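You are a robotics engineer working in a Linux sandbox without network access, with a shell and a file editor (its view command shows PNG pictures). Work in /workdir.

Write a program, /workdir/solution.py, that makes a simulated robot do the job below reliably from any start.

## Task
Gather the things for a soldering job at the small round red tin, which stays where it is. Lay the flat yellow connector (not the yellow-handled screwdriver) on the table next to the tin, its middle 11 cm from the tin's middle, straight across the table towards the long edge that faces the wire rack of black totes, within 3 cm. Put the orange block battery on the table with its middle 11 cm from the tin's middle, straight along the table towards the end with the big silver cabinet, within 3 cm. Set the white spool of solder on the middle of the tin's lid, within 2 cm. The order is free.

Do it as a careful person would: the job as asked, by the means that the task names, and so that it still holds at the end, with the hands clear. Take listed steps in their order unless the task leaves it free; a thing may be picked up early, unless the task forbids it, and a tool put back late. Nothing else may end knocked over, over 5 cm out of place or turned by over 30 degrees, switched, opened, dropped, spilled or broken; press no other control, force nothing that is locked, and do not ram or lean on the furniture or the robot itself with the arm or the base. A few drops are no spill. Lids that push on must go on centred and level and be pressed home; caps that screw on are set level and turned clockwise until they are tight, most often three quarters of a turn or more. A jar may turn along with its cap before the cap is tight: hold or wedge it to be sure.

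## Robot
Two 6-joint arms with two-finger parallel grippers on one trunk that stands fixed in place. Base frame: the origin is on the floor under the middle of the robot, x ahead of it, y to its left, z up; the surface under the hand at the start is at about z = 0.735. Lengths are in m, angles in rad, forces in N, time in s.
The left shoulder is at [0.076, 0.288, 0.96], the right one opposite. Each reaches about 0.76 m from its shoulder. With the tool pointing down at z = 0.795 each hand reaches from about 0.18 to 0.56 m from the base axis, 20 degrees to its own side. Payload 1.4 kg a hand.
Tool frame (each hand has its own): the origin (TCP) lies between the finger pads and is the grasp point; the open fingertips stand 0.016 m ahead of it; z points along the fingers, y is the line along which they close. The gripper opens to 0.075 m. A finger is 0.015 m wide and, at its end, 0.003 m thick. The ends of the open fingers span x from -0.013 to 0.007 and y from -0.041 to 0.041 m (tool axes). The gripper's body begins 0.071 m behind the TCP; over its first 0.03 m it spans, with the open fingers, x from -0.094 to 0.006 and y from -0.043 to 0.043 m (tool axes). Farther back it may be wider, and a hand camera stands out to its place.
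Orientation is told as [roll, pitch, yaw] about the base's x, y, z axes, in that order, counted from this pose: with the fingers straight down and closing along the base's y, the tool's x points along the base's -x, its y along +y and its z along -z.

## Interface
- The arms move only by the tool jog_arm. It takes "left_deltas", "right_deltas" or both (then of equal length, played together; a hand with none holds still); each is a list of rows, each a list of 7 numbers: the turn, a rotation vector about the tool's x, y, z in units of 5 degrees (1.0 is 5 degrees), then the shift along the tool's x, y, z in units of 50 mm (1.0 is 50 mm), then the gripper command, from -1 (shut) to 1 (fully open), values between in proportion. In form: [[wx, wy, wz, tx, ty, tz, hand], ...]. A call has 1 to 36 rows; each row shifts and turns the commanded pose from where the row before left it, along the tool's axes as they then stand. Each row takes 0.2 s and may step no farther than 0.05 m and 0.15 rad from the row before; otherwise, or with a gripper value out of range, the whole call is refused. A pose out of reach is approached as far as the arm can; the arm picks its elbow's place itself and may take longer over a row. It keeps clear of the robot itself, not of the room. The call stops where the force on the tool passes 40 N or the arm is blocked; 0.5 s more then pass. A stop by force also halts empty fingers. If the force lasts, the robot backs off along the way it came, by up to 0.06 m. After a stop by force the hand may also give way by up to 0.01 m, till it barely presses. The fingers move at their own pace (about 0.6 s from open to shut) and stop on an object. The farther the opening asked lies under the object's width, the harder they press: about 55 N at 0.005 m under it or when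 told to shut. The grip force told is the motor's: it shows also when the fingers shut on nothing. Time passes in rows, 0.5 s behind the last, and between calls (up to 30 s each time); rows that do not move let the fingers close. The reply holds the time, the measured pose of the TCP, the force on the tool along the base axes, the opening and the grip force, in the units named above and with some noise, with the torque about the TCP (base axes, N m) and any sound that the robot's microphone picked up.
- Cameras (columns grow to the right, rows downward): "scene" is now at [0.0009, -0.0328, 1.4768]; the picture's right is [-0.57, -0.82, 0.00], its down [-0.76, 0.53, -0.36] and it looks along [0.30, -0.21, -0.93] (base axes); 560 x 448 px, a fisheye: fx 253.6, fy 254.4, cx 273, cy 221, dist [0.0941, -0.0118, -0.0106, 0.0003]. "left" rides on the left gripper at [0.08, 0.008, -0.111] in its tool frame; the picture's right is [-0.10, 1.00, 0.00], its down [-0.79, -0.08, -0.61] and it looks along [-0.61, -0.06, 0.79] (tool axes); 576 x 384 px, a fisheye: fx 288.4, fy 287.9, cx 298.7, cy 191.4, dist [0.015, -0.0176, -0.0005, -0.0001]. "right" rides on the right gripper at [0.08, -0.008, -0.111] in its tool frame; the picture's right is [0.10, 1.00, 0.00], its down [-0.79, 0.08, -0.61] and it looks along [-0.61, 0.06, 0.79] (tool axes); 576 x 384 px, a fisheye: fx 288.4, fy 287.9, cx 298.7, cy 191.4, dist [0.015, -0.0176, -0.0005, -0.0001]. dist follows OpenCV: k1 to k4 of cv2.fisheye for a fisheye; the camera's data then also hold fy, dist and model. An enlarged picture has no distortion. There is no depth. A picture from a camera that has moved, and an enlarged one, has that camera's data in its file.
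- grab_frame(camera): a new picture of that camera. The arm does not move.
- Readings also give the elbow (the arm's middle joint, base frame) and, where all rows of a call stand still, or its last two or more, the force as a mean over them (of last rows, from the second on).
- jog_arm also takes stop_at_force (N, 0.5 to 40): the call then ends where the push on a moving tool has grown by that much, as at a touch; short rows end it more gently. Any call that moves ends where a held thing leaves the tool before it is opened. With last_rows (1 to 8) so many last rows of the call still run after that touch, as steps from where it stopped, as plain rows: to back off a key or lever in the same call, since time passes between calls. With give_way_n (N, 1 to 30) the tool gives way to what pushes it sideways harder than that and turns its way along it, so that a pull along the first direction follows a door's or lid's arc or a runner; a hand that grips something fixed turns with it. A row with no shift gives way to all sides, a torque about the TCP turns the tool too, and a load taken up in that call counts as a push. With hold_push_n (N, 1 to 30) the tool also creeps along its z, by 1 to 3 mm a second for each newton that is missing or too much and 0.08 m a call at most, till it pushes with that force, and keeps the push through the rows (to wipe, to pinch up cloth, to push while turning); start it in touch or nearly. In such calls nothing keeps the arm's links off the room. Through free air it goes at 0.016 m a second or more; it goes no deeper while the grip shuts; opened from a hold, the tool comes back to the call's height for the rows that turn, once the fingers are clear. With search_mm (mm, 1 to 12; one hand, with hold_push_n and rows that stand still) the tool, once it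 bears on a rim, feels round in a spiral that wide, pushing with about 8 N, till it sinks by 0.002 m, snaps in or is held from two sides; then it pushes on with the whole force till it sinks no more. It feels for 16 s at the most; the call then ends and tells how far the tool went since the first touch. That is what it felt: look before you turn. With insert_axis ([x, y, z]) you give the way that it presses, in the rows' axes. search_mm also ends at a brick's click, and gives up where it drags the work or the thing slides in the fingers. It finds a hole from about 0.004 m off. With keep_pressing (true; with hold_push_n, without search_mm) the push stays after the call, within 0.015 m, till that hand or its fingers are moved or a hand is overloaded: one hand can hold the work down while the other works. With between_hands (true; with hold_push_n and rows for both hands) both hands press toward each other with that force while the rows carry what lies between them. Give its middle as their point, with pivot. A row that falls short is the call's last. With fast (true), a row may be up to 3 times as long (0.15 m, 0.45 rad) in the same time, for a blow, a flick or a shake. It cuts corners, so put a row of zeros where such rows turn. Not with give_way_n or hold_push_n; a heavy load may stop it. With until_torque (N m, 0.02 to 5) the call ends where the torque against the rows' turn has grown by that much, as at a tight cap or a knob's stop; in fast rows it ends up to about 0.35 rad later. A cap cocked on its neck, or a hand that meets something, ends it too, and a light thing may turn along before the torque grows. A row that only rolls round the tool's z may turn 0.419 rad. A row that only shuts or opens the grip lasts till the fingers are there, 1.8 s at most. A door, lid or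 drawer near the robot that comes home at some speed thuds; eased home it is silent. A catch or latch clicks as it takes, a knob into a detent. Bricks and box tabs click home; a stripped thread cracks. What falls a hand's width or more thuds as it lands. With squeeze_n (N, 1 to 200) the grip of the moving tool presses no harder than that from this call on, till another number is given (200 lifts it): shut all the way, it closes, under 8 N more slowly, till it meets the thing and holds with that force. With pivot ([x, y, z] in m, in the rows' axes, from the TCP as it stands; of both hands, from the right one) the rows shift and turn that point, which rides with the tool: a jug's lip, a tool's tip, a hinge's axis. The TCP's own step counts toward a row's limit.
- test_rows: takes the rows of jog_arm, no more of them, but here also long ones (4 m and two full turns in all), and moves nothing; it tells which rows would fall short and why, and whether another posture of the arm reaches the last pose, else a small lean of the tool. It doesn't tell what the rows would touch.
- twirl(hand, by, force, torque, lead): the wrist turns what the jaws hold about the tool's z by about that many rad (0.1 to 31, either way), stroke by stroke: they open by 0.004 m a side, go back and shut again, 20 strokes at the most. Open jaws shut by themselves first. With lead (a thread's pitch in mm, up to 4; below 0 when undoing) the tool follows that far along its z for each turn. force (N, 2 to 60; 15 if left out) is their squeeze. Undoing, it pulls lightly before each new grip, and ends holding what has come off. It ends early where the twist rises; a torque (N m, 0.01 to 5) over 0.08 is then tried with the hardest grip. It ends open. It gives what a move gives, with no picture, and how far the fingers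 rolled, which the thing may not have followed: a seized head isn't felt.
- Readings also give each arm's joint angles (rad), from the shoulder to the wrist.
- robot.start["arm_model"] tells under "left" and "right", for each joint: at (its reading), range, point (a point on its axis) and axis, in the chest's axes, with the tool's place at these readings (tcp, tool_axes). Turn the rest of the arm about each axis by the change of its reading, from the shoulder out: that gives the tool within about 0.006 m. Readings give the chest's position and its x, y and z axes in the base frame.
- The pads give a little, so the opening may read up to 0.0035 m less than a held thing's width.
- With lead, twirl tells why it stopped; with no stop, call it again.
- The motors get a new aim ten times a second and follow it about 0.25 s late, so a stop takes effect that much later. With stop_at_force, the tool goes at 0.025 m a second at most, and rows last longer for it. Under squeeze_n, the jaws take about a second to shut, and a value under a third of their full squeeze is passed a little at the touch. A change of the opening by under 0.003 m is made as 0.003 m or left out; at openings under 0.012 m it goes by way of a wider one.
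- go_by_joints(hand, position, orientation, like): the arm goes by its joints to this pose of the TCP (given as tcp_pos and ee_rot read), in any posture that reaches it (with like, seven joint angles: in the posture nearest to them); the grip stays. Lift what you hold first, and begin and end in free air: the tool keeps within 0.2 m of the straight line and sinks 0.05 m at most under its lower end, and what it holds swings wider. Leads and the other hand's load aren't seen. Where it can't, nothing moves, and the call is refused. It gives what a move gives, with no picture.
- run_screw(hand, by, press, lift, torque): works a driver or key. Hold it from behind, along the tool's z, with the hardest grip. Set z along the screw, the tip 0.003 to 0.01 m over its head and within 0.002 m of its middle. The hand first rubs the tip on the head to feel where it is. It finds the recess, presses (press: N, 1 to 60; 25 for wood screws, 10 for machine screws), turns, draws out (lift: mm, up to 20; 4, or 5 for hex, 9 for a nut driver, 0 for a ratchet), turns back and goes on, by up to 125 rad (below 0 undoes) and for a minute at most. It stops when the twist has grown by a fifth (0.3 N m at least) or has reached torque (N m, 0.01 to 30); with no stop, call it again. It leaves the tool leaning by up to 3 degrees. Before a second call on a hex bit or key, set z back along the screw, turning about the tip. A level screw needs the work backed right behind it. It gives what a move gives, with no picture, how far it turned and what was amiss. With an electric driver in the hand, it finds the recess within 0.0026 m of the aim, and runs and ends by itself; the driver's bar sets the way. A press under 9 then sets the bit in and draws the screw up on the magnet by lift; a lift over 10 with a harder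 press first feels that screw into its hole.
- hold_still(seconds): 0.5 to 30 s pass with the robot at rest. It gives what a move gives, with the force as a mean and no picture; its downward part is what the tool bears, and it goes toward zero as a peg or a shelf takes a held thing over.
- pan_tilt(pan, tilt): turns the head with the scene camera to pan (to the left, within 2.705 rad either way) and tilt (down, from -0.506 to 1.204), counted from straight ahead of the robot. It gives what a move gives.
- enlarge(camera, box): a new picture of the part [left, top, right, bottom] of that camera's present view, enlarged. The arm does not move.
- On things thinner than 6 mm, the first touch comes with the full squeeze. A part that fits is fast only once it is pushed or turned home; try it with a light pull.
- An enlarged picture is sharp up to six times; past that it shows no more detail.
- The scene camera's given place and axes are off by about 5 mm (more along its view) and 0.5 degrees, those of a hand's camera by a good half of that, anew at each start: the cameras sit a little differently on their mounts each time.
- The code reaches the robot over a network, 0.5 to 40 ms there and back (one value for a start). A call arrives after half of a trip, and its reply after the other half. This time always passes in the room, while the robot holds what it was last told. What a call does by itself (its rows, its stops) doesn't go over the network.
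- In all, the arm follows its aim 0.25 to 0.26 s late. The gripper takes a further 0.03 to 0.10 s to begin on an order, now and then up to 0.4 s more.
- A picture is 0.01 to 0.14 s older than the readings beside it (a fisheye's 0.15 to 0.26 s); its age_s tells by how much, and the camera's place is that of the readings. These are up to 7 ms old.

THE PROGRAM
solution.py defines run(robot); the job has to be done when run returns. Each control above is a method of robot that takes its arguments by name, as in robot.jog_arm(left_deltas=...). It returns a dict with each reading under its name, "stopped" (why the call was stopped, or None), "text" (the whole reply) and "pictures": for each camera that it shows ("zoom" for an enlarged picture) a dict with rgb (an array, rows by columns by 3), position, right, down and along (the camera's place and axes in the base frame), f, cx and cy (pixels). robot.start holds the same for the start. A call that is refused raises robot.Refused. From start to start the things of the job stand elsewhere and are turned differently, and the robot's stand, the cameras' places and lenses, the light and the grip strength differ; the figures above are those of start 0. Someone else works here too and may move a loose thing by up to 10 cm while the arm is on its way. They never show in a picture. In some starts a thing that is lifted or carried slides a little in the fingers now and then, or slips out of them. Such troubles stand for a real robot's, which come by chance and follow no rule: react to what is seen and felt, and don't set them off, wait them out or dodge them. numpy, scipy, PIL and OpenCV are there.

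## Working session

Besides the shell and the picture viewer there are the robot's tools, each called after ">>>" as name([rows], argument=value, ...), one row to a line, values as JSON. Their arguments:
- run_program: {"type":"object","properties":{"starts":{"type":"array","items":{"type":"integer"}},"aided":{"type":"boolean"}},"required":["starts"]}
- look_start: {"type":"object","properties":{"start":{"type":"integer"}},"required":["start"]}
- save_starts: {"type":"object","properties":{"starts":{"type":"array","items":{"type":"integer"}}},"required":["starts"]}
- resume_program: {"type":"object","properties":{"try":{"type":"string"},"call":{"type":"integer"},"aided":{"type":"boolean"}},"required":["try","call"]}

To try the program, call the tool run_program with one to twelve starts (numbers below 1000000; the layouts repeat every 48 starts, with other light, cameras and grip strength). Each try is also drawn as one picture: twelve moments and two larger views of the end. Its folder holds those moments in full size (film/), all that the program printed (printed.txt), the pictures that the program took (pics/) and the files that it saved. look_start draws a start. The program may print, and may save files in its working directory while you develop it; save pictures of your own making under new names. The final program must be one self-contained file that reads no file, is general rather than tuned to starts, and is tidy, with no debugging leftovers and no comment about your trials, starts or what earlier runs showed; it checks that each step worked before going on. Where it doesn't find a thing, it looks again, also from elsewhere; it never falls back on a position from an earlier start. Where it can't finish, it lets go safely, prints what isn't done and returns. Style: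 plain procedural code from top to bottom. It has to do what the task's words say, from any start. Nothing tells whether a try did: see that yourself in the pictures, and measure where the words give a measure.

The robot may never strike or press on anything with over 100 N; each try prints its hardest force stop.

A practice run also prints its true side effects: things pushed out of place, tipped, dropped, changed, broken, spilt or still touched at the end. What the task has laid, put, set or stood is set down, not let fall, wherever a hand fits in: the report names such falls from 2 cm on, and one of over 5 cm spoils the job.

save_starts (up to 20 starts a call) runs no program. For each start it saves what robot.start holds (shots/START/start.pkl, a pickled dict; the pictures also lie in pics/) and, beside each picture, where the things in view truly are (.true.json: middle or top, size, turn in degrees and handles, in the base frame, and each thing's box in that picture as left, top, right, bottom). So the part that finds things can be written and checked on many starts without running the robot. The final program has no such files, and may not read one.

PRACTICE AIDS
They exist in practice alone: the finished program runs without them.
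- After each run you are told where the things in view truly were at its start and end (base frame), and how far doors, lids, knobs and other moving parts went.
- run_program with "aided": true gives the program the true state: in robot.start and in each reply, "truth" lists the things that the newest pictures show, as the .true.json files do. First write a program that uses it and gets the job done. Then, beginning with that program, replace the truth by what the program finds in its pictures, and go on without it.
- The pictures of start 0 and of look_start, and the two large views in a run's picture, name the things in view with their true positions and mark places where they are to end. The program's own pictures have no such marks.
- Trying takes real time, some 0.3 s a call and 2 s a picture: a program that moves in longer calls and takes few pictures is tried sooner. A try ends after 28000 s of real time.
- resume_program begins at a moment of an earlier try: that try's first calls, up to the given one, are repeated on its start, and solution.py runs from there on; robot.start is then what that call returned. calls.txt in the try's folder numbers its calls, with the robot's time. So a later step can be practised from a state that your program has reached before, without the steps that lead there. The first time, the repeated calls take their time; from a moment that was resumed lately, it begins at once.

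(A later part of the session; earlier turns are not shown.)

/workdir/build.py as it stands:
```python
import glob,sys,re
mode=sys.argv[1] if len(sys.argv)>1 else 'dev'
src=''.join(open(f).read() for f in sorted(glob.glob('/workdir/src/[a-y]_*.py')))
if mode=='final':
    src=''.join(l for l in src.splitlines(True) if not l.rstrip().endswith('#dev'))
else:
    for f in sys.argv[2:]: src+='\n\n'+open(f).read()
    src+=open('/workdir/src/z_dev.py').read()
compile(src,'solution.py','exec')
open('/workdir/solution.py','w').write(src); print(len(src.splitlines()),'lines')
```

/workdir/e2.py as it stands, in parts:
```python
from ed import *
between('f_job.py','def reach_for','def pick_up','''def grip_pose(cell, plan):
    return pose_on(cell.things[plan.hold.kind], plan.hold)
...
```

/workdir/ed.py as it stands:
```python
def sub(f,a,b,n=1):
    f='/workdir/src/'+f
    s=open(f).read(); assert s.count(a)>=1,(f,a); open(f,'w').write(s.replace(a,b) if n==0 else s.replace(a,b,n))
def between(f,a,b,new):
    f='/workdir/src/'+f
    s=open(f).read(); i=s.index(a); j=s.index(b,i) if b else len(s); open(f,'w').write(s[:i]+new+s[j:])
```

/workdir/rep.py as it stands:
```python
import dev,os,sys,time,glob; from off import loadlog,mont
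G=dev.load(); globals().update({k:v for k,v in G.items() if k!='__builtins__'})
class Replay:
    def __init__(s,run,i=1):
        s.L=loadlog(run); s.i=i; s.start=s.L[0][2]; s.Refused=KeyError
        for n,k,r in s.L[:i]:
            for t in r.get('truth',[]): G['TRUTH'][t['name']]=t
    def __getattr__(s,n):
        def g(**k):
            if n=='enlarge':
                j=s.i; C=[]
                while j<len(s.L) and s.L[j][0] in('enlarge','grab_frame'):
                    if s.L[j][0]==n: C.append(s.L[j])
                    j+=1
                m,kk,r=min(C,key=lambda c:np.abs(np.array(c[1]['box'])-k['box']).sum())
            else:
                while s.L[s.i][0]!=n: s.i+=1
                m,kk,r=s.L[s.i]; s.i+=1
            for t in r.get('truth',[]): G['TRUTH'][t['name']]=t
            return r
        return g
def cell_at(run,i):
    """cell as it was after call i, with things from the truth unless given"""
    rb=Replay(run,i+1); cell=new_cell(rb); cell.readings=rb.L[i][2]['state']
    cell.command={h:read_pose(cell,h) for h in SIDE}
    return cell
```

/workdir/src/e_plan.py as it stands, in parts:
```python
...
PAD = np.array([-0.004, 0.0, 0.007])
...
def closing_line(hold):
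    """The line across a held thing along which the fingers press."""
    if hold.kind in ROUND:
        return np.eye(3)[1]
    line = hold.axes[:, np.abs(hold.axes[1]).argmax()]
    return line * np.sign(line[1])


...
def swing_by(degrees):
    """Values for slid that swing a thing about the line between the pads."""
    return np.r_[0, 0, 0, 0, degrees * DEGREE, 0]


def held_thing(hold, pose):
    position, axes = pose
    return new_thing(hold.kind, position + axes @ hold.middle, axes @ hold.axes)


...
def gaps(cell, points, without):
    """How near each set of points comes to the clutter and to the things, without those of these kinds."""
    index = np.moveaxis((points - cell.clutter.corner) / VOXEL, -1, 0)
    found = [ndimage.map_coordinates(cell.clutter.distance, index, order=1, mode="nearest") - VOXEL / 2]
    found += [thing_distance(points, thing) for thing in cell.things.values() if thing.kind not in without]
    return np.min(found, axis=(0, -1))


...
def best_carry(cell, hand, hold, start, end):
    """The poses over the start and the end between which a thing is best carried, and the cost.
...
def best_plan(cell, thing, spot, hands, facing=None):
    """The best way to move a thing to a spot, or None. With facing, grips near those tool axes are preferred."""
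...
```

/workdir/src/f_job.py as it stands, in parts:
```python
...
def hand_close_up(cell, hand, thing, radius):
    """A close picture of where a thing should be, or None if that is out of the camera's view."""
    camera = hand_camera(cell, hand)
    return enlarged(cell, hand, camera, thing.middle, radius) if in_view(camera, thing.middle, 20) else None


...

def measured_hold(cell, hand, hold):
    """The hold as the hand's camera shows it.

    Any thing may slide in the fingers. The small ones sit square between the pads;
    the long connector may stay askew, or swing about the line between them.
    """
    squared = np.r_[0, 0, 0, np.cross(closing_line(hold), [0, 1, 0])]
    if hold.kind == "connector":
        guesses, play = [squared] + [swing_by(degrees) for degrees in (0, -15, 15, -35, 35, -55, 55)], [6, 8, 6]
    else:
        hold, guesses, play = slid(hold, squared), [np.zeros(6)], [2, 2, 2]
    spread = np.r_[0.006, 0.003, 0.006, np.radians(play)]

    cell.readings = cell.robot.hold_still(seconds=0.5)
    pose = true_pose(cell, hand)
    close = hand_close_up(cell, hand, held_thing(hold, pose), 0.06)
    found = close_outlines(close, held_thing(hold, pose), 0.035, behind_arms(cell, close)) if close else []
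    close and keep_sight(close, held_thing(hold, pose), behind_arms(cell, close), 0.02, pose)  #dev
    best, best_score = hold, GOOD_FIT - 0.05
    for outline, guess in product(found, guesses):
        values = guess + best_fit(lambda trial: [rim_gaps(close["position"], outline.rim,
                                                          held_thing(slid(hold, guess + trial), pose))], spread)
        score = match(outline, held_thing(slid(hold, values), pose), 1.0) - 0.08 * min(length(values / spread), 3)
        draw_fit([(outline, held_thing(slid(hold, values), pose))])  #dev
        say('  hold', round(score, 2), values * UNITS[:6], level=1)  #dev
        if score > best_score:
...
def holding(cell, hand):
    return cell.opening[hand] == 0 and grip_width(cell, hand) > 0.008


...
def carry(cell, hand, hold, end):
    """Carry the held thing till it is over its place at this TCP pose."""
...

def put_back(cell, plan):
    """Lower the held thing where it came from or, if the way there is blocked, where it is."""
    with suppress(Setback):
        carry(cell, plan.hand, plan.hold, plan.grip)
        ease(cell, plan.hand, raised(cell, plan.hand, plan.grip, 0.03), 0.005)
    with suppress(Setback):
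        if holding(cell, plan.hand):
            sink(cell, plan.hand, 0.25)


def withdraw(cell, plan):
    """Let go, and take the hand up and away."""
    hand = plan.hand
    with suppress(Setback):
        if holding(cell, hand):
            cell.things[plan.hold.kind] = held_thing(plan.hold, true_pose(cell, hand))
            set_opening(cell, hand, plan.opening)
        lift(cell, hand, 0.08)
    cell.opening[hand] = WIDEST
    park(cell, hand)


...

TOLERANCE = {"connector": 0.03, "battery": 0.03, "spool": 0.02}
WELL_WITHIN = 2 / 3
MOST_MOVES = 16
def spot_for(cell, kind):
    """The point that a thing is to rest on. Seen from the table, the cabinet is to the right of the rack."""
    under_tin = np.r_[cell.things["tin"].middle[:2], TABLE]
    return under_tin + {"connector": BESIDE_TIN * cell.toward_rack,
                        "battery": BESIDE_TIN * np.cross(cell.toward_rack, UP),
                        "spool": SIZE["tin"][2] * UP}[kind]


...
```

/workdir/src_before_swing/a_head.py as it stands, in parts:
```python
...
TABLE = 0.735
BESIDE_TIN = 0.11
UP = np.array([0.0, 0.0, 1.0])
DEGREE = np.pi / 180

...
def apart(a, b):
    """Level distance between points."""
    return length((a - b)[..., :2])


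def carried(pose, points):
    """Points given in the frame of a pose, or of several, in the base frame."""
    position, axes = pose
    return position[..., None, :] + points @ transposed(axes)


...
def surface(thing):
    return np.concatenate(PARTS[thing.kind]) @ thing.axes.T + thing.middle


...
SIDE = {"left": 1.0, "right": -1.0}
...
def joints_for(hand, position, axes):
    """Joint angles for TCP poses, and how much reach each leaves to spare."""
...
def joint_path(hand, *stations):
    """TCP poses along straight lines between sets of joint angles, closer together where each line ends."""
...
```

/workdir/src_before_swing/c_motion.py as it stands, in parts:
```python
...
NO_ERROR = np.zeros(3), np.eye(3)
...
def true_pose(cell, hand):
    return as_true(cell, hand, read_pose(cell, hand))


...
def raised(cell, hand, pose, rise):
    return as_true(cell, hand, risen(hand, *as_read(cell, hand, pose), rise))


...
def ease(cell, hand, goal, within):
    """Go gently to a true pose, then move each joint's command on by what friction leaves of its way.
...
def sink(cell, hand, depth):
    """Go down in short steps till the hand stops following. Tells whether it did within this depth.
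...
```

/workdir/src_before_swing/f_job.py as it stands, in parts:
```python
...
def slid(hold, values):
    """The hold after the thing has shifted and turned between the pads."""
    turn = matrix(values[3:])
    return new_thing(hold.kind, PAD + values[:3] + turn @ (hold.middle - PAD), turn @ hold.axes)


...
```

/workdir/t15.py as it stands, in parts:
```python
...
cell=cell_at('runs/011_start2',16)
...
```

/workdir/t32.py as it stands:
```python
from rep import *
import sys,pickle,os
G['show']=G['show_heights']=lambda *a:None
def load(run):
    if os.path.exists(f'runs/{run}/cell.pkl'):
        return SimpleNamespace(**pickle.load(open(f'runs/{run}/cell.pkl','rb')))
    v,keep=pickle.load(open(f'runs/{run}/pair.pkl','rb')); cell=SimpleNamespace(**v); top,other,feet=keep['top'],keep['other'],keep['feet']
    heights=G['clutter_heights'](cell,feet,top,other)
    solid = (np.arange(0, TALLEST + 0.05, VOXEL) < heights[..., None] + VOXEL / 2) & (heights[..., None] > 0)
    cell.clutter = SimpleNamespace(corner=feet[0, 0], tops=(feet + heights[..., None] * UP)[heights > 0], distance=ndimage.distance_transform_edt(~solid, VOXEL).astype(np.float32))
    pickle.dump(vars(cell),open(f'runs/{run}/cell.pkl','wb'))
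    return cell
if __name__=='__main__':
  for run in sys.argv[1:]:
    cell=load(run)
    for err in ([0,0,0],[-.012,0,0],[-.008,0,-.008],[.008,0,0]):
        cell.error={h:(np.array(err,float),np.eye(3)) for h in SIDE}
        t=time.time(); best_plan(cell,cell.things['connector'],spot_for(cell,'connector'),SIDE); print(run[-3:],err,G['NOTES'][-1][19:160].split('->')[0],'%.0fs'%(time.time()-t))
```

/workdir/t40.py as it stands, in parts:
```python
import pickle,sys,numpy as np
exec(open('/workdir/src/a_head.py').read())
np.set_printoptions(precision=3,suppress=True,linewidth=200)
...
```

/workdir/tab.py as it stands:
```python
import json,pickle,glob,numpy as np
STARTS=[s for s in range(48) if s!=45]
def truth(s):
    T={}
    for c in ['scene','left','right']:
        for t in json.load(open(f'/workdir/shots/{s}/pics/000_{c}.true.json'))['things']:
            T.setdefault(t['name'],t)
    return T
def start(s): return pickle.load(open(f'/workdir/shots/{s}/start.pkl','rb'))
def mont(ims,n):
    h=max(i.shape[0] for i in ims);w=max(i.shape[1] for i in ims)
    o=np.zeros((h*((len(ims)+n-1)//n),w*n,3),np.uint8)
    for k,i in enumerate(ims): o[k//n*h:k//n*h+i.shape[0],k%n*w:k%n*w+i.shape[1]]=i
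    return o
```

```bash
cd /workdir && python - <<'E'
from ed import *
between('f_job.py','def measured_hold','    close = hand_close_up(cell, hand, held_thing(hold, pose), 0.06)','''def measured_hold(cell, hand, hold):
    """The hold as the hand's camera shows it.

    Any thing may slide in the fingers. The small ones sit square between the pads; the long
    connector may stay askew or swing, and it swings far once it has slid down to the fingertips.
    """
    cell.readings = cell.robot.hold_still(seconds=0.5)
    pose = true_pose(cell, hand)
    squared = np.r_[0, 0, 0, np.cross(closing_line(hold), [0, 1, 0])]
    if hold.kind == "connector":
        sagged = np.r_[-0.018 * UP @ pose[1], 0, 0, 0]
        guesses = [squared, swing_by(0), swing_by(-15), swing_by(15), sagged + swing_by(-35), sagged + swing_by(35)]
        play = [6, 8, 6]
    else:
        hold, guesses, play = slid(hold, squared), [np.zeros(6)], [2, 2, 2]
    spread = np.r_[0.006, 0.003, 0.006, np.radians(play)]

''')
between('f_job.py','def put_back','def withdraw','''def put_down(cell, plan):
    """Lower the held thing after a setback: back where it came from, unless it is over its spot or cannot get back."""
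    hand = plan.hand
    if apart(held_thing(plan.hold, true_pose(cell, hand)).middle, plan.spot) > TOLERANCE[plan.hold.kind]:
        with suppress(Setback):
            carry(cell, hand, plan.hold, plan.grip)
            ease(cell, hand, raised(cell, hand, plan.grip, 0.03), 0.005)
    with suppress(Setback):
        if holding(cell, hand):
            sink(cell, hand, 0.25)


''')
sub('f_job.py','            put_back(cell, plan)','            put_down(cell, plan)')
sub('f_job.py','''TOLERANCE = {"connector": 0.03, "battery": 0.03, "spool": 0.02}
''','')
sub('a_head.py','''BESIDE_TIN = 0.11
''','''BESIDE_TIN = 0.11
TOLERANCE = {"connector": 0.03, "battery": 0.03, "spool": 0.02}
''')
E
cat t32.py | tail -8; ls runs/*/cell.pkl runs/*/pair.pkl | wc -l; cat t20.py | head -40
```

```text
    pickle.dump(vars(cell),open(f'runs/{run}/cell.pkl','wb'))
    return cell
if __name__=='__main__':
  for run in sys.argv[1:]:
    cell=load(run)
    for err in ([0,0,0],[-.012,0,0],[-.008,0,-.008],[.008,0,0]):
        cell.error={h:(np.array(err,float),np.eye(3)) for h in SIDE}
        t=time.time(); best_plan(cell,cell.things['connector'],spot_for(cell,'connector'),SIDE); print(run[-3:],err,G['NOTES'][-1][19:160].split('->')[0],'%.0fs'%(time.time()-t))
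25
from rep import *
import tab,sys,pickle
rows=[]
for run in sys.argv[1:]:
    f=f'runs/{run}/pair.pkl'
    s=int(run.split('start')[1])
    if not os.path.exists(f):
        rb=Replay('runs/'+run); cell=new_cell(rb)
        L=rb.L; i=[i for i,(n,k,r) in enumerate(L) if n=='pan_tilt'][0]; rb.i=i; cell.readings=L[i-1][2]['state']; cell.command={h:read_pose(cell,h) for h in SIDE}
        survey(cell,['tin']); ahead=bearing_of(cell.things['tin'].middle); cell.home_pan=ahead-np.copysign(.6,ahead); cell.toward_rack=find_rack(cell)
        survey(cell,SIZE); keep={}; old=G['clutter_heights']
        def spy(cell,feet,top,other):
            keep.update(feet=feet,top=top,other=other); return old(cell,feet,top,other)
        G['clutter_heights']=spy; map_clutter(cell); G['clutter_heights']=old
        cell.robot=None; pickle.dump((vars(cell),keep),open(f,'wb'))
    v,keep=pickle.load(open(f,'rb')); cell=SimpleNamespace(**v); top,other=keep['top'],keep['other']
    T=tab.truth(s%48); c=cell.things['connector']; tc=np.array(T['thermocouple connector']['centre']); y=np.radians(T['thermocouple connector']['yaw']+90)
    off=c.middle-(tc-0.0045*level(y)); st=np.array(T['stepper motor']['centre'])+off
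    free = top["seen"] & other["seen"] & ~behind_robot(cell, top); bare=bare_table(top,free,cell.things['tin'])
    H=stereo_heights(top,other,grown(bare,-8)); al=aligned(top,other,grown(bare,-8))
    px=to_pixels(top,st).astype(int); cut=np.s_[px[1]-70:px[1]+70,px[0]-70:px[0]+70]
    hc=cv2.applyColorMap(np.clip(H[cut]/0.08*255,0,255).astype(np.uint8),cv2.COLORMAP_TURBO)[...,::-1]
    rows.append(np.vstack([np.clip(top['rgb'][cut]*1.5,0,255).astype(np.uint8),np.clip(al[cut]*1.5,0,255).astype(np.uint8),hc]))
    tops=cell.clutter.tops; near=tops[np.abs(tops-st)[:,:2].max(1)<.03]
    print(run,'offset',off*1000,'max',(near[:,2].max()-TABLE)*1000,'median',(np.median(near[:,2])-TABLE)*1000,len(near),'mean off',(near.mean(0)-st)[:2]*1000,'baseline',apart(top['position'],other['position'])*1000)
cv2.imwrite('pics/a.jpg',cv2.resize(np.hstack(rows),None,fx=2,fy=2,interpolation=cv2.INTER_NEAREST)[...,::-1])
```

```bash
cd /workdir && timeout 400 python t20.py 068_start339 068_start337 068_start348 2>&1 | cut -c1-200; cat > t94.py <<'E'
from t32 import *
for run in sys.argv[1:]:
    cell=load(run); cell.error={h:NO_ERROR for h in SIDE}; cell.failed=[]
    for kind in ('connector','battery'):
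        plan=best_plan(cell,cell.things[kind],spot_for(cell,kind),SIDE)
        if not plan: print(run,'none'); continue
        out=[]
        for H in (0.06,0.09,0.12,0.16):
            G['CARRY_HEIGHTS']=(H,); out.append(round(float(best_carry(cell,plan.hand,plan.hold,plan.grip,plan.note[1])[1]),2))
        G['CARRY_HEIGHTS']=(0.06,0.09,0.12,0.16)
        print(run,kind[:4],plan.hand,'%.1f'%plan.cost,out,'pad',(plan.grip[0]+plan.grip[1]@PAD-cell.things[kind].middle)@cell.things[kind].axes*1000,flush=True)
E
R=$(ls runs/*/pair.pkl | cut -d/ -f2); timeout 500 python t94.py $R
```

```text
068_start339 offset [ 5.  -1.1  0. ] max 59.37782755006471 median 44.173402821360284 62 mean off [-5.   1.5] baseline 91.00269226786645
068_start337 offset [ 4.4 -9.1  0. ] max 58.30996960928347 median 44.635186207613195 62 mean off [-6.1  0.2] baseline 90.89163877937288
068_start348 offset [4.8 6.4 0. ] max 58.93408868442551 median 44.83964421112729 52 mean off [-8.7  0.4] baseline 90.99725270578229
020_start54 conn right 8.0 [5.11, 0.62, 0.72, 0.96] pad [-4.6 -1.5  8.9]
020_start54 batt right 0.7 [inf, 0.6, 0.72, 0.96] pad [0. 0. 2.]
020_start58 conn right 8.0 [inf, 1.62, 0.72, 0.96] pad [-10.1  -2.1   9.1]
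020_start58 batt right 0.7 [inf, 0.55, 0.72, 0.96] pad [0. 0. 2.]
020_start60 conn left 11.1 [inf, 0.9, 0.72, 0.96] pad [-16.1   1.7   9. ]
020_start60 batt left 0.7 [0.89, 0.54, 0.72, 0.96] pad [0. 0. 2.]
020_start62 conn left 6.9 [5.08, 0.59, 0.72, 0.96] pad [-5.5  0.   8.6]
020_start62 batt left 0.8 [3.43, 0.54, 0.72, 0.96] pad [0. 0. 2.]
020_start69 conn left 15.3 [6.45, 1.87, 0.73, 0.96] pad [-25.2   5.4   9.8]
020_start69 batt right 0.6 [3.47, 0.54, 0.72, 0.96] pad [0. 0. 2.]
020_start76 conn right 9.9 [inf, 1.03, 0.72, 0.96] pad [0.  0.  8.5]
020_start76 batt right 0.6 [0.82, 0.54, 0.72, 0.96] pad [0. 0. 2.]
060_start292 conn right 17.9 [inf, 1.74, 0.72, 0.96] pad [-10.1  -2.1  12.4]
060_start292 batt right 0.8 [inf, 0.63, 0.72, 0.96] pad [0. 0. 2.]
064_start316 conn right 8.6 [inf, 0.87, 0.72, 0.96] pad [0.  0.  8.6]
064_start316 batt right 0.6 [0.86, 0.54, 0.72, 0.96] pad [0. 0. 2.]
065_start294 conn right 7.3 [inf, 0.62, 0.72, 0.96] pad [0.  0.  8.5]
065_start294 batt right 0.7 [inf, 0.61, 0.72, 0.96] pad [0. 0. 2.]
065_start342 conn right 5.9 [inf, 0.73, 0.72, 0.96] pad [5.  1.1 8.9]
065_start342 batt right 0.7 [inf, 0.61, 0.72, 0.96] pad [0. 0. 2.]
068_start337 conn left 17.9 [inf, 2.89, 1.93, 0.96] pad [-25.2  -5.4   9.8]
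068_start337 batt right 0.8 [4.07, 0.54, 0.72, 0.96] pad [0. 0. 2.]
068_start339 conn left 6.2 [inf, 1.46, 0.74, 0.96] pad [-15.1  -3.2   6. ]
068_start339 batt left 0.8 [inf, 0.58, 0.72, 0.96] pad [0. 0. 2.]
068_start348 conn left 15.0 [inf, 0.78, 0.72, 0.96] pad [-16.1   1.7  10.2]
068_start348 batt left 0.7 [0.88, 0.54, 0.72, 0.96] pad [0. 0. 2.]
```

```bash
cd /workdir && cat > t95.py <<'E'
from t32 import *
cell=load('068_start337'); cell.error={h:NO_ERROR for h in SIDE}; cell.failed=[]
plan=best_plan(cell,cell.things['connector'],spot_for(cell,'connector'),SIDE); hand,hold=plan.hand,plan.hold
swung = np.concatenate([surface(slid(hold, swing_by(degrees))) for degrees in (-45, 45)])
G['CARRY_HEIGHTS']=(0.12,)
over,c=best_carry(cell,hand,hold,plan.grip,plan.note[1])
path = joint_path(hand, *(joints_for(hand, *pose)[0] for pose in over))
for p,a,b,lo in zip(path[0],gaps(cell,carried(path,swung),['connector']),gaps(cell,carried(path,surface(hold)),['connector']),carried(path,swung)[...,2].min(-1)): print(p*1000,round(a*1000),round(b*1000),round((lo-TABLE)*1000))
t=cell.clutter.tops; t=t[(t[:,2]>TABLE+.055)&(apart(t,np.array([.62,0,0]))<.2)]; print(t[::max(1,len(t)//20)]*1000)
E
python t95.py; python build.py dev && python unused.py
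```

```text
[685.6  39.6 873. ] 74 86 79
[674.2  33.5 869.9] 58 76 74
[662.6  27.7 867.4] 43 67 71
[650.9  22.3 865.4] 29 59 68
[639.2  17.2 864. ] 15 55 66
[627.7  12.4 863.2] 6 49 65
[616.3   7.9 862.9] 2 44 64
[605.3   3.8 863. ] 6 42 64
[594.6  -0.1 863.6] 17 44 64
[584.4  -3.7 864.5] 27 50 65
[574.8  -7.  865.7] 38 58 67
[565.7 -10.  867.2] 47 67 68
[557.3 -12.8 868.8] 57 74 70
[549.6 -15.3 870.6] 66 80 73
[542.6 -17.5 872.4] 75 85 75
[536.3 -19.5 874.1] 83 91 77
[530.9 -21.2 875.8] 79 96 79
[526.2 -22.6 877.3] 74 101 81
[522.4 -23.8 878.6] 71 102 83
[519.4 -24.7 879.7] 68 100 84
[517.3 -25.4 880.5] 66 99 85
[516.  -25.8 881. ] 65 98 86
[515.6 -25.9 881.1] 65 98 86
[[581.7 105.2 794.1]
 [581.7 110.2 794.6]
 [581.7 115.2 794.6]
 [581.7 120.2 793.3]
 [586.7 115.2 794.6]
 [586.7 120.2 797.9]
 [586.7 125.2 793.3]
 [591.7 120.2 797.9]
 [591.7 125.2 823.3]
 [591.7 130.2 822.9]
 [596.7 125.2 821. ]
 [596.7 130.2 821. ]
 [601.7 125.2 808.4]
 [601.7 130.2 808.4]
 [606.7 130.2 804.4]
 [631.7 -19.8 791.2]
 [631.7 -14.8 793.3]
 [636.7 -14.8 793.3]]
1847 lines
unused ['run', 'run']
describe {'cell'}
keep {'s'}
undefined set()
long [(720, 246), (750, 169), (1376, 164), (1423, 143), (1456, 134), (1533, 184), (1718, 122), (1727, 131), (1734, 156), (1761, 147), (1769, 166), (1775, 163), (1787, 124), (1800, 140), (1820, 130), (1847, 158)]
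['        say(\'STOP\', hand, stopped, cell.readings[hand + "_force"], (position - read_pose(cell, hand)[0]) * 1000)  #dev', '        say(\'   ease\', (true_pose(cell, hand)[0] - goal[0]) * 1000, vector(true_pose(cell, hand)[1] @ goal[1].T) / DEGREE, \'lead\', (cell.command[hand][0] - read_pose(cell, hand)[0]) * 1000, cell.readings[hand + "_force"], truths(), level=2)  #dev', '        say(\'   down\', true_pose(cell, hand)[0] * 1000, \'lead\', (cell.command[hand][0] - read_pose(cell, hand)[0]) * 1000, cell.readings[hand + "_force"], level=2)  #dev', "    say('find', name, kind, best and describe(cell, best), round(best_score, 2), level=1 if best else 0)  #dev", '    show(\'edge\', top["rgb"], whole & ~grown(whole, -1) & grown(free, -4), ~free)  #dev', "        say('rack', np.round(across / DEGREE, 1), lids)  #dev", "    say('warp', warp.ravel(), level=1)  #dev", '    show(\'bare\', top["rgb"], small, ~free)  #dev', '    show_heights(heights)  #dev', '                best.note = (placing_cost, end)  #dev', "    say('plan', thing.kind, best and tell_plan(cell, thing, best))  #dev", '    draw_fit(corrected(values))  #dev', "    say('  saw', thing.kind, *[(round(float(f.score), 2), f.sights[0][0].shows, f.values * UNITS) for f in sorted(fits, key=lambda f: -f.score)[:1]], level=1)  #dev", '        keep_sight(close, thing, hidden, 0.03, true_pose(cell, hand))  #dev', "        say('  unseen', kinds[0], 'in sight' if in_sight else 'hidden', level=1)  #dev", "        say('  both', round(both.score, 2), both.values * UNITS, level=1)  #dev", "    say('  error', (corrected[0] - read_pose(cell, hand)[0]) * 1000, vector(corrected[1] @ read_pose(cell, hand)[1].T) / DEGREE, level=1)  #dev", '    close and keep_sight(close, held_thing(hold, pose), behind_arms(cell, close), 0.02, pose)  #dev',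 '        draw_fit([(outline, held_thing(slid(hold, values), pose))])  #dev', "        say('  hold', round(score, 2), values * UNITS[:6], level=1)  #dev", "    say('  held at', describe(cell, held_thing(best, pose)), true_height(held_thing(best, pose)), round(best_score, 2), level=1)  #dev", '    say(\'  lowered\', (true_pose(cell, hand)[0] - pose[0]) * 1000, \'height\', height * 1000, \'spare\', spare_reach(cell, hand, pose) * 1000, cell.readings[hand + "_force"], level=1)  #dev', "    say('  grip', grip_width(cell, hand), cell.readings[hand + '_grasp_force'], level=1)  #dev", "        say('  placing', round(cost, 2), tell_pose(end), level=1)  #dev", "    say('  touch', (true_pose(cell, hand)[0] - end[0]) * 1000, level=1)  #dev", "        say('SETBACK', setback)  #dev", "    say('  off', kind, (foot - spot_for(cell, kind)) * 1000, level=1)  #dev", "        say('STOPPED', setback)  #dev", 'TRUTH = {}', 'def say(*a, level=0):', '    t = TRUTH.get(NAME[thing.kind])', '    t = TRUTH.get(NAME[thing.kind])', "    SIGHTS.append((len(LOG), c, cv2.imencode('.png', camera['rgb'])[1], vars(thing).copy(), np.packbits(hidden), within, pose, dict(TRUTH)))", "        for t in r.get('truth', []) or []:", "            TRUTH[t['name']] = t", 'def truths():', '    return \' \'.join(f"{k[:4]} {np.array(TRUTH[n][\'centre\']) * 1000} {TRUTH[n][\'yaw\']}" for k, n in NAME.items() if n in TRUTH and k in (\'connector\', \'spool\'))']
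```

>>> run_program(starts=[339,387,435,385,396,350,351,352,353,354,355,356])

```text
start 339: the program ran to its end; ended at 425 s after 271 calls; force stops 0; side effects: none; picture: runs/069_start339/film.png
truly, at the start (base frame, m): thermocouple connector middle [0.731, 0.093, 0.746], turned -104.0 degrees; work table top [0.59, -0.1, 0.735], turned -90.0 degrees; block battery middle [0.369, 0.072, 0.759], turned -110.0 degrees; solder spool middle [0.276, -0.076, 0.75], turned -142.0 degrees; flux tin lid middle [0.41, 0.0, 0.788], turned -90.0 degrees; laptop lid middle [0.408, 0.567, 0.871], turned to 107.0 degrees (shut 0.0, open 135.0); blower stand middle [0.187, 0.589, 0.948], turned -90.0 degrees; blower lead middle [0.097, 0.667, 1.007]; splice connector middle [0.325, 0.42, 0.74], turned -70.0 degrees; motor connector middle [0.525, -0.214, 0.745], turned -90.0 degrees; inline regulator middle [0.097, 0.667, 0.863], turned -90.0 degrees; rubber grommet middle [0.379, 0.375, 0.738], turned -90.0 degrees; flux tin middle [0.41, 0.0, 0.763], turned -90.0 degrees; usb cable middle [0.461, 0.425, 0.737]; regulator lead middle [0.097, 0.667, 0.75]; usb plug middle [0.416, 0.694, 0.738], turned 80.0 degrees
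truly, at the end (base frame, m): thermocouple connector middle [0.526, -0.01, 0.746], turned -158.0 degrees; work table top [0.59, -0.1, 0.735], turned -90.0 degrees; block battery middle [0.414, -0.114, 0.759], turned -110.0 degrees; solder spool middle [0.414, -0.002, 0.81], turned -153.0 degrees; flux tin lid middle [0.41, 0.0, 0.788], turned -90.0 degrees
truly, parts that move: laptop lid turns from 0 (shut) to 135 (open) degrees: 107 at the start, 107 to 107 on the way, 107 at the end; carton lid turns from 0 (shut) to 150 (open) degrees: -0 at the start, -0 to -0 on the way, -0 at the end
Setback: stopped in row 4 (right hand): the held thing left the tool; the commanded pose is now the measured one.
The connector, the battery and the spool are in place.

start 387: the program ran to its end; ended at 434 s after 270 calls; force stops 0; side effects: none; picture: runs/069_start387/film.png
truly, at the start (base frame, m): thermocouple connector middle [0.731, 0.093, 0.746], turned -104.0 degrees; work table top [0.59, -0.1, 0.735], turned -90.0 degrees; block battery middle [0.369, 0.072, 0.759], turned -110.0 degrees; solder spool middle [0.276, -0.076, 0.75], turned -142.0 degrees; flux tin lid middle [0.41, 0.0, 0.788], turned -90.0 degrees; flux tin middle [0.41, 0.0, 0.763], turned -90.0 degrees; rubber grommet middle [0.379, 0.375, 0.738], turned -90.0 degrees; motor connector middle [0.525, -0.214, 0.745], turned -90.0 degrees; splice connector middle [0.325, 0.42, 0.74], turned -70.0 degrees; data plug middle [0.526, 0.335, 0.739], turned -90.0 degrees; power adapter middle [0.606, 0.152, 0.749], turned 60.0 degrees; usb cable middle [0.461, 0.425, 0.737]; stepper motor middle [0.63, 0.045, 0.764], turned -80.0 degrees; usb plug middle [0.658, 0.21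, 0.738], turned -80.0 degrees; laptop lid middle [0.408, 0.567, 0.871], turned to 107.0 degrees (shut 0.0, open 135.0)
truly, at the end (base frame, m): thermocouple connector middle [0.526, -0.017, 0.746], turned -164.0 degrees; work table top [0.59, -0.1, 0.735], turned -90.0 degrees; block battery middle [0.416, -0.114, 0.759], turned -110.0 degrees; solder spool middle [0.414, 0.001, 0.81], turned -141.0 degrees; flux tin lid middle [0.41, 0.0, 0.788], turned -90.0 degrees
truly, parts that move: laptop lid turns from 0 (shut) to 135 (open) degrees: 107 at the start, 107 to 107 on the way, 107 at the end; carton lid turns from 0 (shut) to 150 (open) degrees: -0 at the start, -0 to -0 on the way, -0 at the end
Setback: the spool is not where it was.
The connector, the battery and the spool are in place.

start 435: the simulator could not run this start; take another

start 385: the program ran to its end; ended at 367 s after 233 calls; force stops 0; side effects: none; picture: runs/069_start385/film.png
truly, at the start (base frame, m): thermocouple connector middle [0.747, 0.046, 0.746], turned -104.0 degrees; work table top [0.59, -0.15, 0.735], turned -90.0 degrees; block battery middle [0.418, 0.155, 0.759], turned -173.0 degrees; solder spool middle [0.244, -0.012, 0.75], turned 142.0 degrees; flux tin lid middle [0.41, -0.05, 0.788], turned -90.0 degrees; flux tin middle [0.41, -0.05, 0.763], turned -90.0 degrees; rubber grommet middle [0.379, 0.325, 0.738], turned -90.0 degrees; splice connector middle [0.325, 0.37, 0.74], turned -70.0 degrees; data plug middle [0.526, 0.285, 0.739], turned -90.0 degrees; power adapter middle [0.606, 0.102, 0.749], turned 60.0 degrees; usb cable middle [0.461, 0.375, 0.737]; motor connector middle [0.525, -0.264, 0.745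], turned -90.0 degrees; stepper motor middle [0.63, -0.005, 0.764], turned -80.0 degrees; usb plug middle [0.658, 0.16, 0.738], turned -80.0 degrees; laptop lid middle [0.408, 0.517, 0.871], turned to 107.0 degrees (shut 0.0, open 135.0); blower rotor middle [0.225, 0.492, 1.144], turned to 0.0 degrees (shut 0.0, open 360.0)
truly, at the end (base frame, m): thermocouple connector middle [0.53, -0.05, 0.746], turned -153.0 degrees; work table top [0.59, -0.15, 0.735], turned -90.0 degrees; block battery middle [0.419, -0.157, 0.759], turned -170.0 degrees; solder spool middle [0.414, -0.05, 0.81], turned -151.0 degrees; flux tin lid middle [0.41, -0.05, 0.788], turned -90.0 degrees
truly, parts that move: laptop lid turns from 0 (shut) to 135 (open) degrees: 107 at the start, 107 to 107 on the way, 107 at the end; blower rotor turns from 0 (shut) to 360 (open) degrees: 0 at the start, 0 to 0 on the way, 0 at the end; carton lid turns from 0 (shut) to 150 (open) degrees: -0 at the start, -0 to -0 on the way, -0 at the end
The connector, the battery and the spool are in place.

start 396: the program ran to its end; ended at 417 s after 266 calls; force stops 0; side effects: none; picture: runs/069_start396/film.png
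truly, at the start (base frame, m): thermocouple connector middle [0.715, 0.004, 0.746], turned -104.0 degrees; work table top [0.59, -0.15, 0.735], turned -90.0 degrees; block battery middle [0.527, 0.039, 0.759], turned 162.0 degrees; solder spool middle [0.279, -0.077, 0.75], turned 9.0 degrees; flux tin lid middle [0.41, -0.05, 0.788], turned -90.0 degrees; flux tin middle [0.41, -0.05, 0.763], turned -90.0 degrees; motor connector middle [0.525, -0.264, 0.745], turned -90.0 degrees; stepper motor middle [0.63, -0.005, 0.764], turned -80.0 degrees; rubber grommet middle [0.379, 0.325, 0.738], turned -90.0 degrees; splice connector middle [0.325, 0.37, 0.74], turned -70.0 degrees; screwdriver middle [0.639, -0.353, 0.747], turned -160.0 degrees; power adapter middle [0.606, 0.102, 0.749], turned 60.0 degrees; data plug middle [0.526, 0.285, 0.739], turned -90.0 degrees; blower rotor middle [0.225, 0.492, 1.144], turned to 0.0 degrees (shut 0.0, open 360.0)
truly, at the end (base frame, m): thermocouple connector middle [0.525, -0.058, 0.746], turned -151.0 degrees; work table top [0.59, -0.15, 0.735], turned -90.0 degrees; block battery middle [0.414, -0.16, 0.759], turned 158.0 degrees; solder spool middle [0.414, -0.055, 0.81], turned 15.0 degrees; flux tin lid middle [0.41, -0.05, 0.788], turned -90.0 degrees
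truly, parts that move: blower rotor turns from 0 (shut) to 360 (open) degrees: 0 at the start, 0 to 0 on the way, 0 at the end; carton lid turns from 0 (shut) to 150 (open) degrees: -0 at the start, -0 to -0 on the way, -0 at the end
Setback: the spool is not where it was.
The connector, the battery and the spool are in place.

start 350: the program ran to its end; ended at 415 s after 269 calls; force stops 0; side effects: none; picture: runs/069_start350/film.png
truly, at the start (base frame, m): thermocouple connector middle [0.707, 0.011, 0.746], turned -104.0 degrees; work table top [0.59, -0.15, 0.735], turned -90.0 degrees; block battery middle [0.363, 0.144, 0.759], turned 168.0 degrees; solder spool middle [0.297, -0.246, 0.75], turned -11.0 degrees; flux tin lid middle [0.41, -0.05, 0.788], turned -90.0 degrees; flux tin middle [0.41, -0.05, 0.763], turned -90.0 degrees; rubber grommet middle [0.379, 0.325, 0.738], turned -90.0 degrees; splice connector middle [0.325, 0.37, 0.74], turned -70.0 degrees; motor connector middle [0.525, -0.264, 0.745], turned -90.0 degrees; data plug middle [0.526, 0.285, 0.739], turned -90.0 degrees; power adapter middle [0.606, 0.102, 0.749], turned 60.0 degrees; usb cable middle [0.461, 0.375, 0.737]; stepper motor middle [0.63, -0.005, 0.764], turned -80.0 degrees; blower rotor middle [0.225, 0.492, 1.144], turned to 0.0 degrees (shut 0.0, open 360.0); usb plug middle [0.658, 0.16, 0.738], turned -80.0 degrees; laptop lid middle [0.408, 0.517, 0.871], turned to 107.0 degrees (shut 0.0, open 135.0)
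truly, at the end (base frame, m): thermocouple connector middle [0.533, -0.053, 0.746], turned -158.0 degrees; work table top [0.59, -0.15, 0.735], turned -90.0 degrees; block battery middle [0.416, -0.159, 0.759], turned 151.0 degrees; solder spool middle [0.413, -0.05, 0.81], turned -15.0 degrees; flux tin lid middle [0.41, -0.05, 0.788], turned -90.0 degrees
truly, parts that move: blower rotor turns from 0 (shut) to 360 (open) degrees: 0 at the start, 0 to 0 on the way, 0 at the end; laptop lid turns from 0 (shut) to 135 (open) degrees: 107 at the start, 107 to 107 on the way, 107 at the end; carton lid turns from 0 (shut) to 150 (open) degrees: -0 at the start, -0 to -0 on the way, -0 at the end
Setback: the spool is not where it was.
The connector, the battery and the spool are in place.

start 351: the program ran to its end; ended at 350 s after 227 calls; force stops 0; side effects: none; picture: runs/069_start351/film.png
truly, at the start (base frame, m): thermocouple connector middle [0.745, 0.104, 0.746], turned -104.0 degrees; work table top [0.59, -0.15, 0.735], turned -90.0 degrees; block battery middle [0.424, 0.095, 0.759], turned -173.0 degrees; solder spool middle [0.4, -0.224, 0.75], turned 159.0 degrees; flux tin lid middle [0.41, -0.05, 0.788], turned -90.0 degrees; laptop lid middle [0.408, 0.517, 0.871], turned to 107.0 degrees (shut 0.0, open 135.0); blower stand middle [0.187, 0.539, 0.948], turned -90.0 degrees; splice connector middle [0.325, 0.37, 0.74], turned -70.0 degrees; flux tin middle [0.41, -0.05, 0.763], turned -90.0 degrees; inline regulator middle [0.097, 0.617, 0.863], turned -90.0 degrees; rubber grommet middle [0.379, 0.325, 0.738], turned -90.0 degrees; usb cable middle [0.461, 0.375, 0.737]; regulator lead middle [0.097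, 0.617, 0.75]; usb plug middle [0.416, 0.644, 0.738], turned 80.0 degrees; motor connector middle [0.525, -0.264, 0.745], turned -90.0 degrees; laptop middle [0.563, 0.508, 0.744], turned -93.0 degrees
truly, at the end (base frame, m): thermocouple connector middle [0.521, -0.054, 0.746], turned -158.0 degrees; work table top [0.59, -0.15, 0.735], turned -90.0 degrees; block battery middle [0.411, -0.159, 0.759], turned 179.0 degrees; solder spool middle [0.411, -0.048, 0.81], turned 161.0 degrees; flux tin lid middle [0.41, -0.05, 0.788], turned -90.0 degrees
truly, parts that move: laptop lid turns from 0 (shut) to 135 (open) degrees: 107 at the start, 107 to 107 on the way, 107 at the end; blower rotor turns from 0 (shut) to 360 (open) degrees: 0 at the start, 0 to 0 on the way, 0 at the end; carton lid turns from 0 (shut) to 150 (open) degrees: -0 at the start, -0 to -0 on the way, -0 at the end
The connector, the battery and the spool are in place.

start 352: the program ran to its end; ended at 334 s after 225 calls; force stops 0; side effects: none; picture: runs/069_start352/film.png
truly, at the start (base frame, m): thermocouple connector middle [0.545, 0.54, 0.746], turned -59.0 degrees; work table top [0.559, 0.276, 0.735], turned -45.0 degrees; block battery middle [0.235, 0.269, 0.759], turned 73.0 degrees; solder spool middle [0.421, -0.037, 0.75], turned 24.0 degrees; flux tin lid middle [0.361, 0.219, 0.788], turned -45.0 degrees; laptop lid middle [-0.042, 0.618, 0.871], turned to 107.0 degrees (shut 0.0, open 135.0); data plug middle [0.206, 0.538, 0.739], turned -45.0 degrees; usb cable middle [0.096, 0.555, 0.737]; flux tin middle [0.361, 0.219, 0.763], turned -45.0 degrees; laptop middle [0.074, 0.722, 0.744], turned -48.0 degrees; blower rotor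 middle [-0.153, 0.472, 1.144], turned to 0.0 degrees (shut 0.0, open 360.0); usb plug middle [0.387, 0.543, 0.738], turned -35.0 degrees; power adapter middle [0.391, 0.465, 0.749], turned 105.0 degrees; motor connector middle [0.593, 0.149, 0.745], turned -45.0 degrees; blower stand middle [-0.214, 0.478, 0.948], turned -45.0 degrees; usb plug middle [-0.126, 0.714, 0.738], turned 125.0 degrees
truly, at the end (base frame, m): thermocouple connector middle [0.438, 0.296, 0.746], turned -59.0 degrees; work table top [0.559, 0.276, 0.735], turned -45.0 degrees; block battery middle [0.438, 0.139, 0.759], turned 71.0 degrees; solder spool middle [0.362, 0.218, 0.81], turned 23.0 degrees; flux tin lid middle [0.361, 0.219, 0.788], turned -45.0 degrees
truly, parts that move: laptop lid turns from 0 (shut) to 135 (open) degrees: 107 at the start, 107 to 107 on the way, 107 at the end; blower rotor turns from 0 (shut) to 360 (open) degrees: 0 at the start, 0 to 0 on the way, 0 at the end; laptop power button slides from 0 (shut) to 2 (open) mm: -0 at the start, -0 to -0 on the way, -0 at the end; carton lid turns from 0 (shut) to 150 (open) degrees: -0 at the start, -0 to -0 on the way, -0 at the end
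The connector, the battery and the spool are in place.

start 353: the program ran to its end; ended at 363 s after 238 calls; force stops 0; side effects: none; picture: runs/069_start353/film.png
truly, at the start (base frame, m): thermocouple connector middle [0.723, -0.004, 0.746], turned -104.0 degrees; work table top [0.59, -0.2, 0.735], turned -90.0 degrees; block battery middle [0.536, 0.095, 0.759], turned 3.0 degrees; solder spool middle [0.287, -0.318, 0.75], turned -158.0 degrees; flux tin lid middle [0.41, -0.1, 0.788], turned -90.0 degrees; flux tin middle [0.41, -0.1, 0.763], turned -90.0 degrees; rubber grommet middle [0.379, 0.275, 0.738], turned -90.0 degrees; motor connector middle [0.525, -0.314, 0.745], turned -90.0 degrees; splice connector middle [0.325, 0.32, 0.74], turned -70.0 degrees; data plug middle [0.526, 0.235, 0.739], turned -90.0 degrees; power adapter middle [0.606, 0.052, 0.749], turned 60.0 degrees; usb cable middle [0.461, 0.325, 0.737]; stepper motor middle [0.63, -0.055, 0.764], turned -80.0 degrees; laptop lid middle [0.408, 0.467, 0.871], turned to 107.0 degrees (shut 0.0, open 135.0)
truly, at the end (base frame, m): thermocouple connector middle [0.521, -0.103, 0.746], turned -160.0 degrees; work table top [0.59, -0.2, 0.735], turned -90.0 degrees; block battery middle [0.415, -0.21, 0.759], turned -1.0 degrees; solder spool middle [0.412, -0.1, 0.81], turned -158.0 degrees; flux tin lid middle [0.41, -0.1, 0.788], turned -90.0 degrees; blower rotor middle [0.225, 0.442, 1.144], turned to 0.0 degrees (shut 0.0, open 360.0)
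truly, parts that move: laptop lid turns from 0 (shut) to 135 (open) degrees: 107 at the start, 107 to 107 on the way, 107 at the end; blower rotor turns from 0 (shut) to 360 (open) degrees: 0 at the start, 0 to 0 on the way, 0 at the end; carton lid turns from 0 (shut) to 150 (open) degrees: -0 at the start, -0 to -0 on the way, -0 at the end
The connector, the battery and the spool are in place.

start 354: the program ran to its end; ended at 353 s after 229 calls; force stops 0; side effects: none; picture: runs/069_start354/film.png
truly, at the start (base frame, m): thermocouple connector middle [0.752, 0.095, 0.746], turned -104.0 degrees; work table top [0.59, -0.1, 0.735], turned -90.0 degrees; block battery middle [0.47, 0.123, 0.759], turned -94.0 degrees; solder spool middle [0.192, -0.049, 0.75], turned -87.0 degrees; flux tin lid middle [0.41, 0.0, 0.788], turned -90.0 degrees; flux tin middle [0.41, 0.0, 0.763], turned -90.0 degrees; power adapter middle [0.606, 0.152, 0.749], turned 60.0 degrees; rubber grommet middle [0.379, 0.375, 0.738], turned -90.0 degrees; data plug middle [0.526, 0.335, 0.739], turned -90.0 degrees; stepper motor middle [0.63, 0.045, 0.764], turned -80.0 degrees; splice connector middle [0.325, 0.42, 0.74], turned -70.0 degrees; usb plug middle [0.658, 0.21, 0.738], turned -80.0 degrees; usb cable middle [0.461, 0.425, 0.737]; motor connector middle [0.525, -0.214, 0.745], turned -90.0 degrees; laptop lid middle [0.408, 0.567, 0.871], turned to 107.0 degrees (shut 0.0, open 135.0)
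truly, at the end (base frame, m): thermocouple connector middle [0.54, 0.001, 0.746], turned -158.0 degrees; work table top [0.59, -0.1, 0.735], turned -90.0 degrees; block battery middle [0.409, -0.109, 0.759], turned -100.0 degrees; solder spool middle [0.41, -0.007, 0.81], turned -36.0 degrees; flux tin lid middle [0.41, 0.0, 0.788], turned -90.0 degrees
truly, parts that move: laptop lid turns from 0 (shut) to 135 (open) degrees: 107 at the start, 107 to 107 on the way, 107 at the end; carton lid turns from 0 (shut) to 150 (open) degrees: -0 at the start, -0 to -0 on the way, -0 at the end
The connector, the battery and the spool are in place.

start 355: the program ran to its end; ended at 388 s after 257 calls; force stops 0; side effects: none; picture: runs/069_start355/film.png
truly, at the start (base frame, m): thermocouple connector middle [0.563, 0.552, 0.746], turned -59.0 degrees; work table top [0.594, 0.311, 0.735], turned -45.0 degrees; block battery middle [0.356, 0.402, 0.759], turned -23.0 degrees; solder spool middle [0.272, 0.181, 0.75], turned 124.0 degrees; flux tin lid middle [0.396, 0.255, 0.788], turned -45.0 degrees; laptop lid middle [-0.006, 0.654, 0.871], turned to 107.0 degrees (shut 0.0, open 135.0); usb cable middle [0.131, 0.591, 0.737]; data plug middle [0.241, 0.573, 0.739], turned -45.0 degrees; blower rotor middle [-0.118, 0.507, 1.144], turned to 0.0 degrees (shut 0.0, open 360.0); laptop middle [0.109, 0.758, 0.744], turned -48.0 degrees; flux tin middle [0.396, 0.255, 0.763], turned -45.0 degrees; power adapter middle [0.427, 0.5, 0.749], turned 105.0 degrees; usb plug middle [0.422, 0.579, 0.738], turned -35.0 degrees; blower stand middle [-0.178, 0.513, 0.948], turned -45.0 degrees; laptop power button middle [-0.066, 0.802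, 0.754], slid to -0.0 (shut 0.0, open 0.002); stepper motor middle [0.52, 0.442, 0.764], turned -35.0 degrees
truly, at the end (base frame, m): thermocouple connector middle [0.478, 0.334, 0.746], turned -62.0 degrees; work table top [0.594, 0.311, 0.735], turned -45.0 degrees; block battery middle [0.475, 0.178, 0.759], turned -20.0 degrees; solder spool middle [0.393, 0.251, 0.81], turned -169.0 degrees; flux tin lid middle [0.396, 0.254, 0.788], turned -45.0 degrees
truly, parts that move: laptop lid turns from 0 (shut) to 135 (open) degrees: 107 at the start, 107 to 107 on the way, 107 at the end; blower rotor turns from 0 (shut) to 360 (open) degrees: 0 at the start, 0 to 0 on the way, 0 at the end; laptop power button slides from 0 (shut) to 2 (open) mm: -0 at the start, -0 to -0 on the way, -0 at the end; carton lid turns from 0 (shut) to 150 (open) degrees: -0 at the start, -0 to -0 on the way, -0 at the end
Setback: the spool is not where it was.
The connector, the battery and the spool are in place.

start 356: the program ran to its end; ended at 352 s after 227 calls; force stops 0; side effects: none; picture: runs/069_start356/film.png
truly, at the start (base frame, m): thermocouple connector middle [0.718, 0.033, 0.746], turned -104.0 degrees; work table top [0.59, -0.2, 0.735], turned -90.0 degrees; block battery middle [0.379, 0.089, 0.759], turned -32.0 degrees; solder spool middle [0.189, -0.229, 0.75], turned 46.0 degrees; flux tin lid middle [0.41, -0.1, 0.788], turned -90.0 degrees; flux tin middle [0.41, -0.1, 0.763], turned -90.0 degrees; rubber grommet middle [0.379, 0.275, 0.738], turned -90.0 degrees; splice connector middle [0.325, 0.32, 0.74], turned -70.0 degrees; data plug middle [0.526, 0.235, 0.739], turned -90.0 degrees; usb cable middle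 [0.461, 0.325, 0.737]; power adapter middle [0.606, 0.052, 0.749], turned 60.0 degrees; motor connector middle [0.525, -0.314, 0.745], turned -90.0 degrees; stepper motor middle [0.63, -0.055, 0.764], turned -80.0 degrees; usb plug middle [0.658, 0.11, 0.738], turned -80.0 degrees; laptop lid middle [0.408, 0.467, 0.871], turned to 107.0 degrees (shut 0.0, open 135.0); blower rotor middle [0.225, 0.442, 1.144], turned to 0.0 degrees (shut 0.0, open 360.0)
truly, at the end (base frame, m): thermocouple connector middle [0.524, -0.111, 0.746], turned -161.0 degrees; work table top [0.59, -0.2, 0.735], turned -90.0 degrees; block battery middle [0.412, -0.21, 0.759], turned -39.0 degrees; solder spool middle [0.41, -0.103, 0.81], turned -10.0 degrees; flux tin lid middle [0.41, -0.1, 0.788], turned -90.0 degrees; blower rotor middle [0.225, 0.442, 1.144], turned to 0.0 degrees (shut 0.0, open 360.0)
truly, parts that move: laptop lid turns from 0 (shut) to 135 (open) degrees: 107 at the start, 107 to 107 on the way, 107 at the end; blower rotor turns from 0 (shut) to 360 (open) degrees: 0 at the start, 0 to 0 on the way, 0 at the end; carton lid turns from 0 (shut) to 150 (open) degrees: -0 at the start, -0 to -0 on the way, -0 at the end
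The connector, the battery and the spool are in place.
```

```bash
cd /workdir && ls runs/069_start339/pics | head -20; ls runs/069_start339/pics | wc -l; cat > chk.py <<'E'
# first and last head picture of a try from the same pose, and what changed between them
import sys,glob,os,json,cv2,numpy as np
def num(f): return int(os.path.basename(f).split('_')[0])
tiles=[]
for run in sorted(sum([glob.glob(f'runs/{a}*') for a in sys.argv[1:]],[])):
    F=sorted(glob.glob(run+'/pics/*_scene.png'),key=num)
    if len(F)<3: continue
    C=[json.load(open(f[:-4]+'.json')) for f in F]
    same=[i for i,c in enumerate(C) if np.abs(np.array(c['along'])-C[-1]['along']).max()<0.004 and i>1]
    a,b=cv2.imread(F[same[0]]),cv2.imread(F[-1])
    import dev; G=dev.load(); ims=[]
    for im,c in((a,C[same[0]]),(b,C[-1])):
        c={k:(np.array(v) if isinstance(v,list) else v) for k,v in c.items()}; c['rgb']=im
        ims.append(G['top_view']([c],np.array([0.45,0.1,.735]),-np.pi/2,0.0022,460)['rgb'].astype(np.float32))
    ims[1]*=ims[0].mean()/ims[1].mean()
    A,B=[cv2.GaussianBlur(i,(0,0),1.2) for i in ims]
    d=np.abs(np.log(A+25)-np.log(B+25)).max(-1)>0.16
    o=ims[1].clip(0,255).astype(np.uint8)
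    cv2.drawContours(o,cv2.findContours(cv2.dilate(d.astype(np.uint8),np.ones((5,5))),cv2.RETR_EXTERNAL,cv2.CHAIN_APPROX_NONE)[0],-1,(255,0,255),1)
    cv2.putText(o,run[5:],(5,20),0,.6,(0,255,255),2); tiles.append(o)
o=np.zeros((460*((len(tiles)+3)//4),460*4,3),np.uint8)
for k,im in enumerate(tiles): o[k//4*460:k//4*460+460,k%4*460:k%4*460+460]=im
cv2.imwrite('pics/a.jpg',o,[1,92])
E
python chk.py 069 068_start339
```

```text
000_left.json
000_left.png
000_right.json
000_right.png
000_scene.json
000_scene.png
016_scene.json
016_scene.png
017_zoom.json
017_zoom.png
019_scene.json
019_scene.png
021_scene.json
021_scene.png
023_scene.json
023_scene.png
025_scene.json
025_scene.png
026_zoom.json
026_zoom.png
212
```

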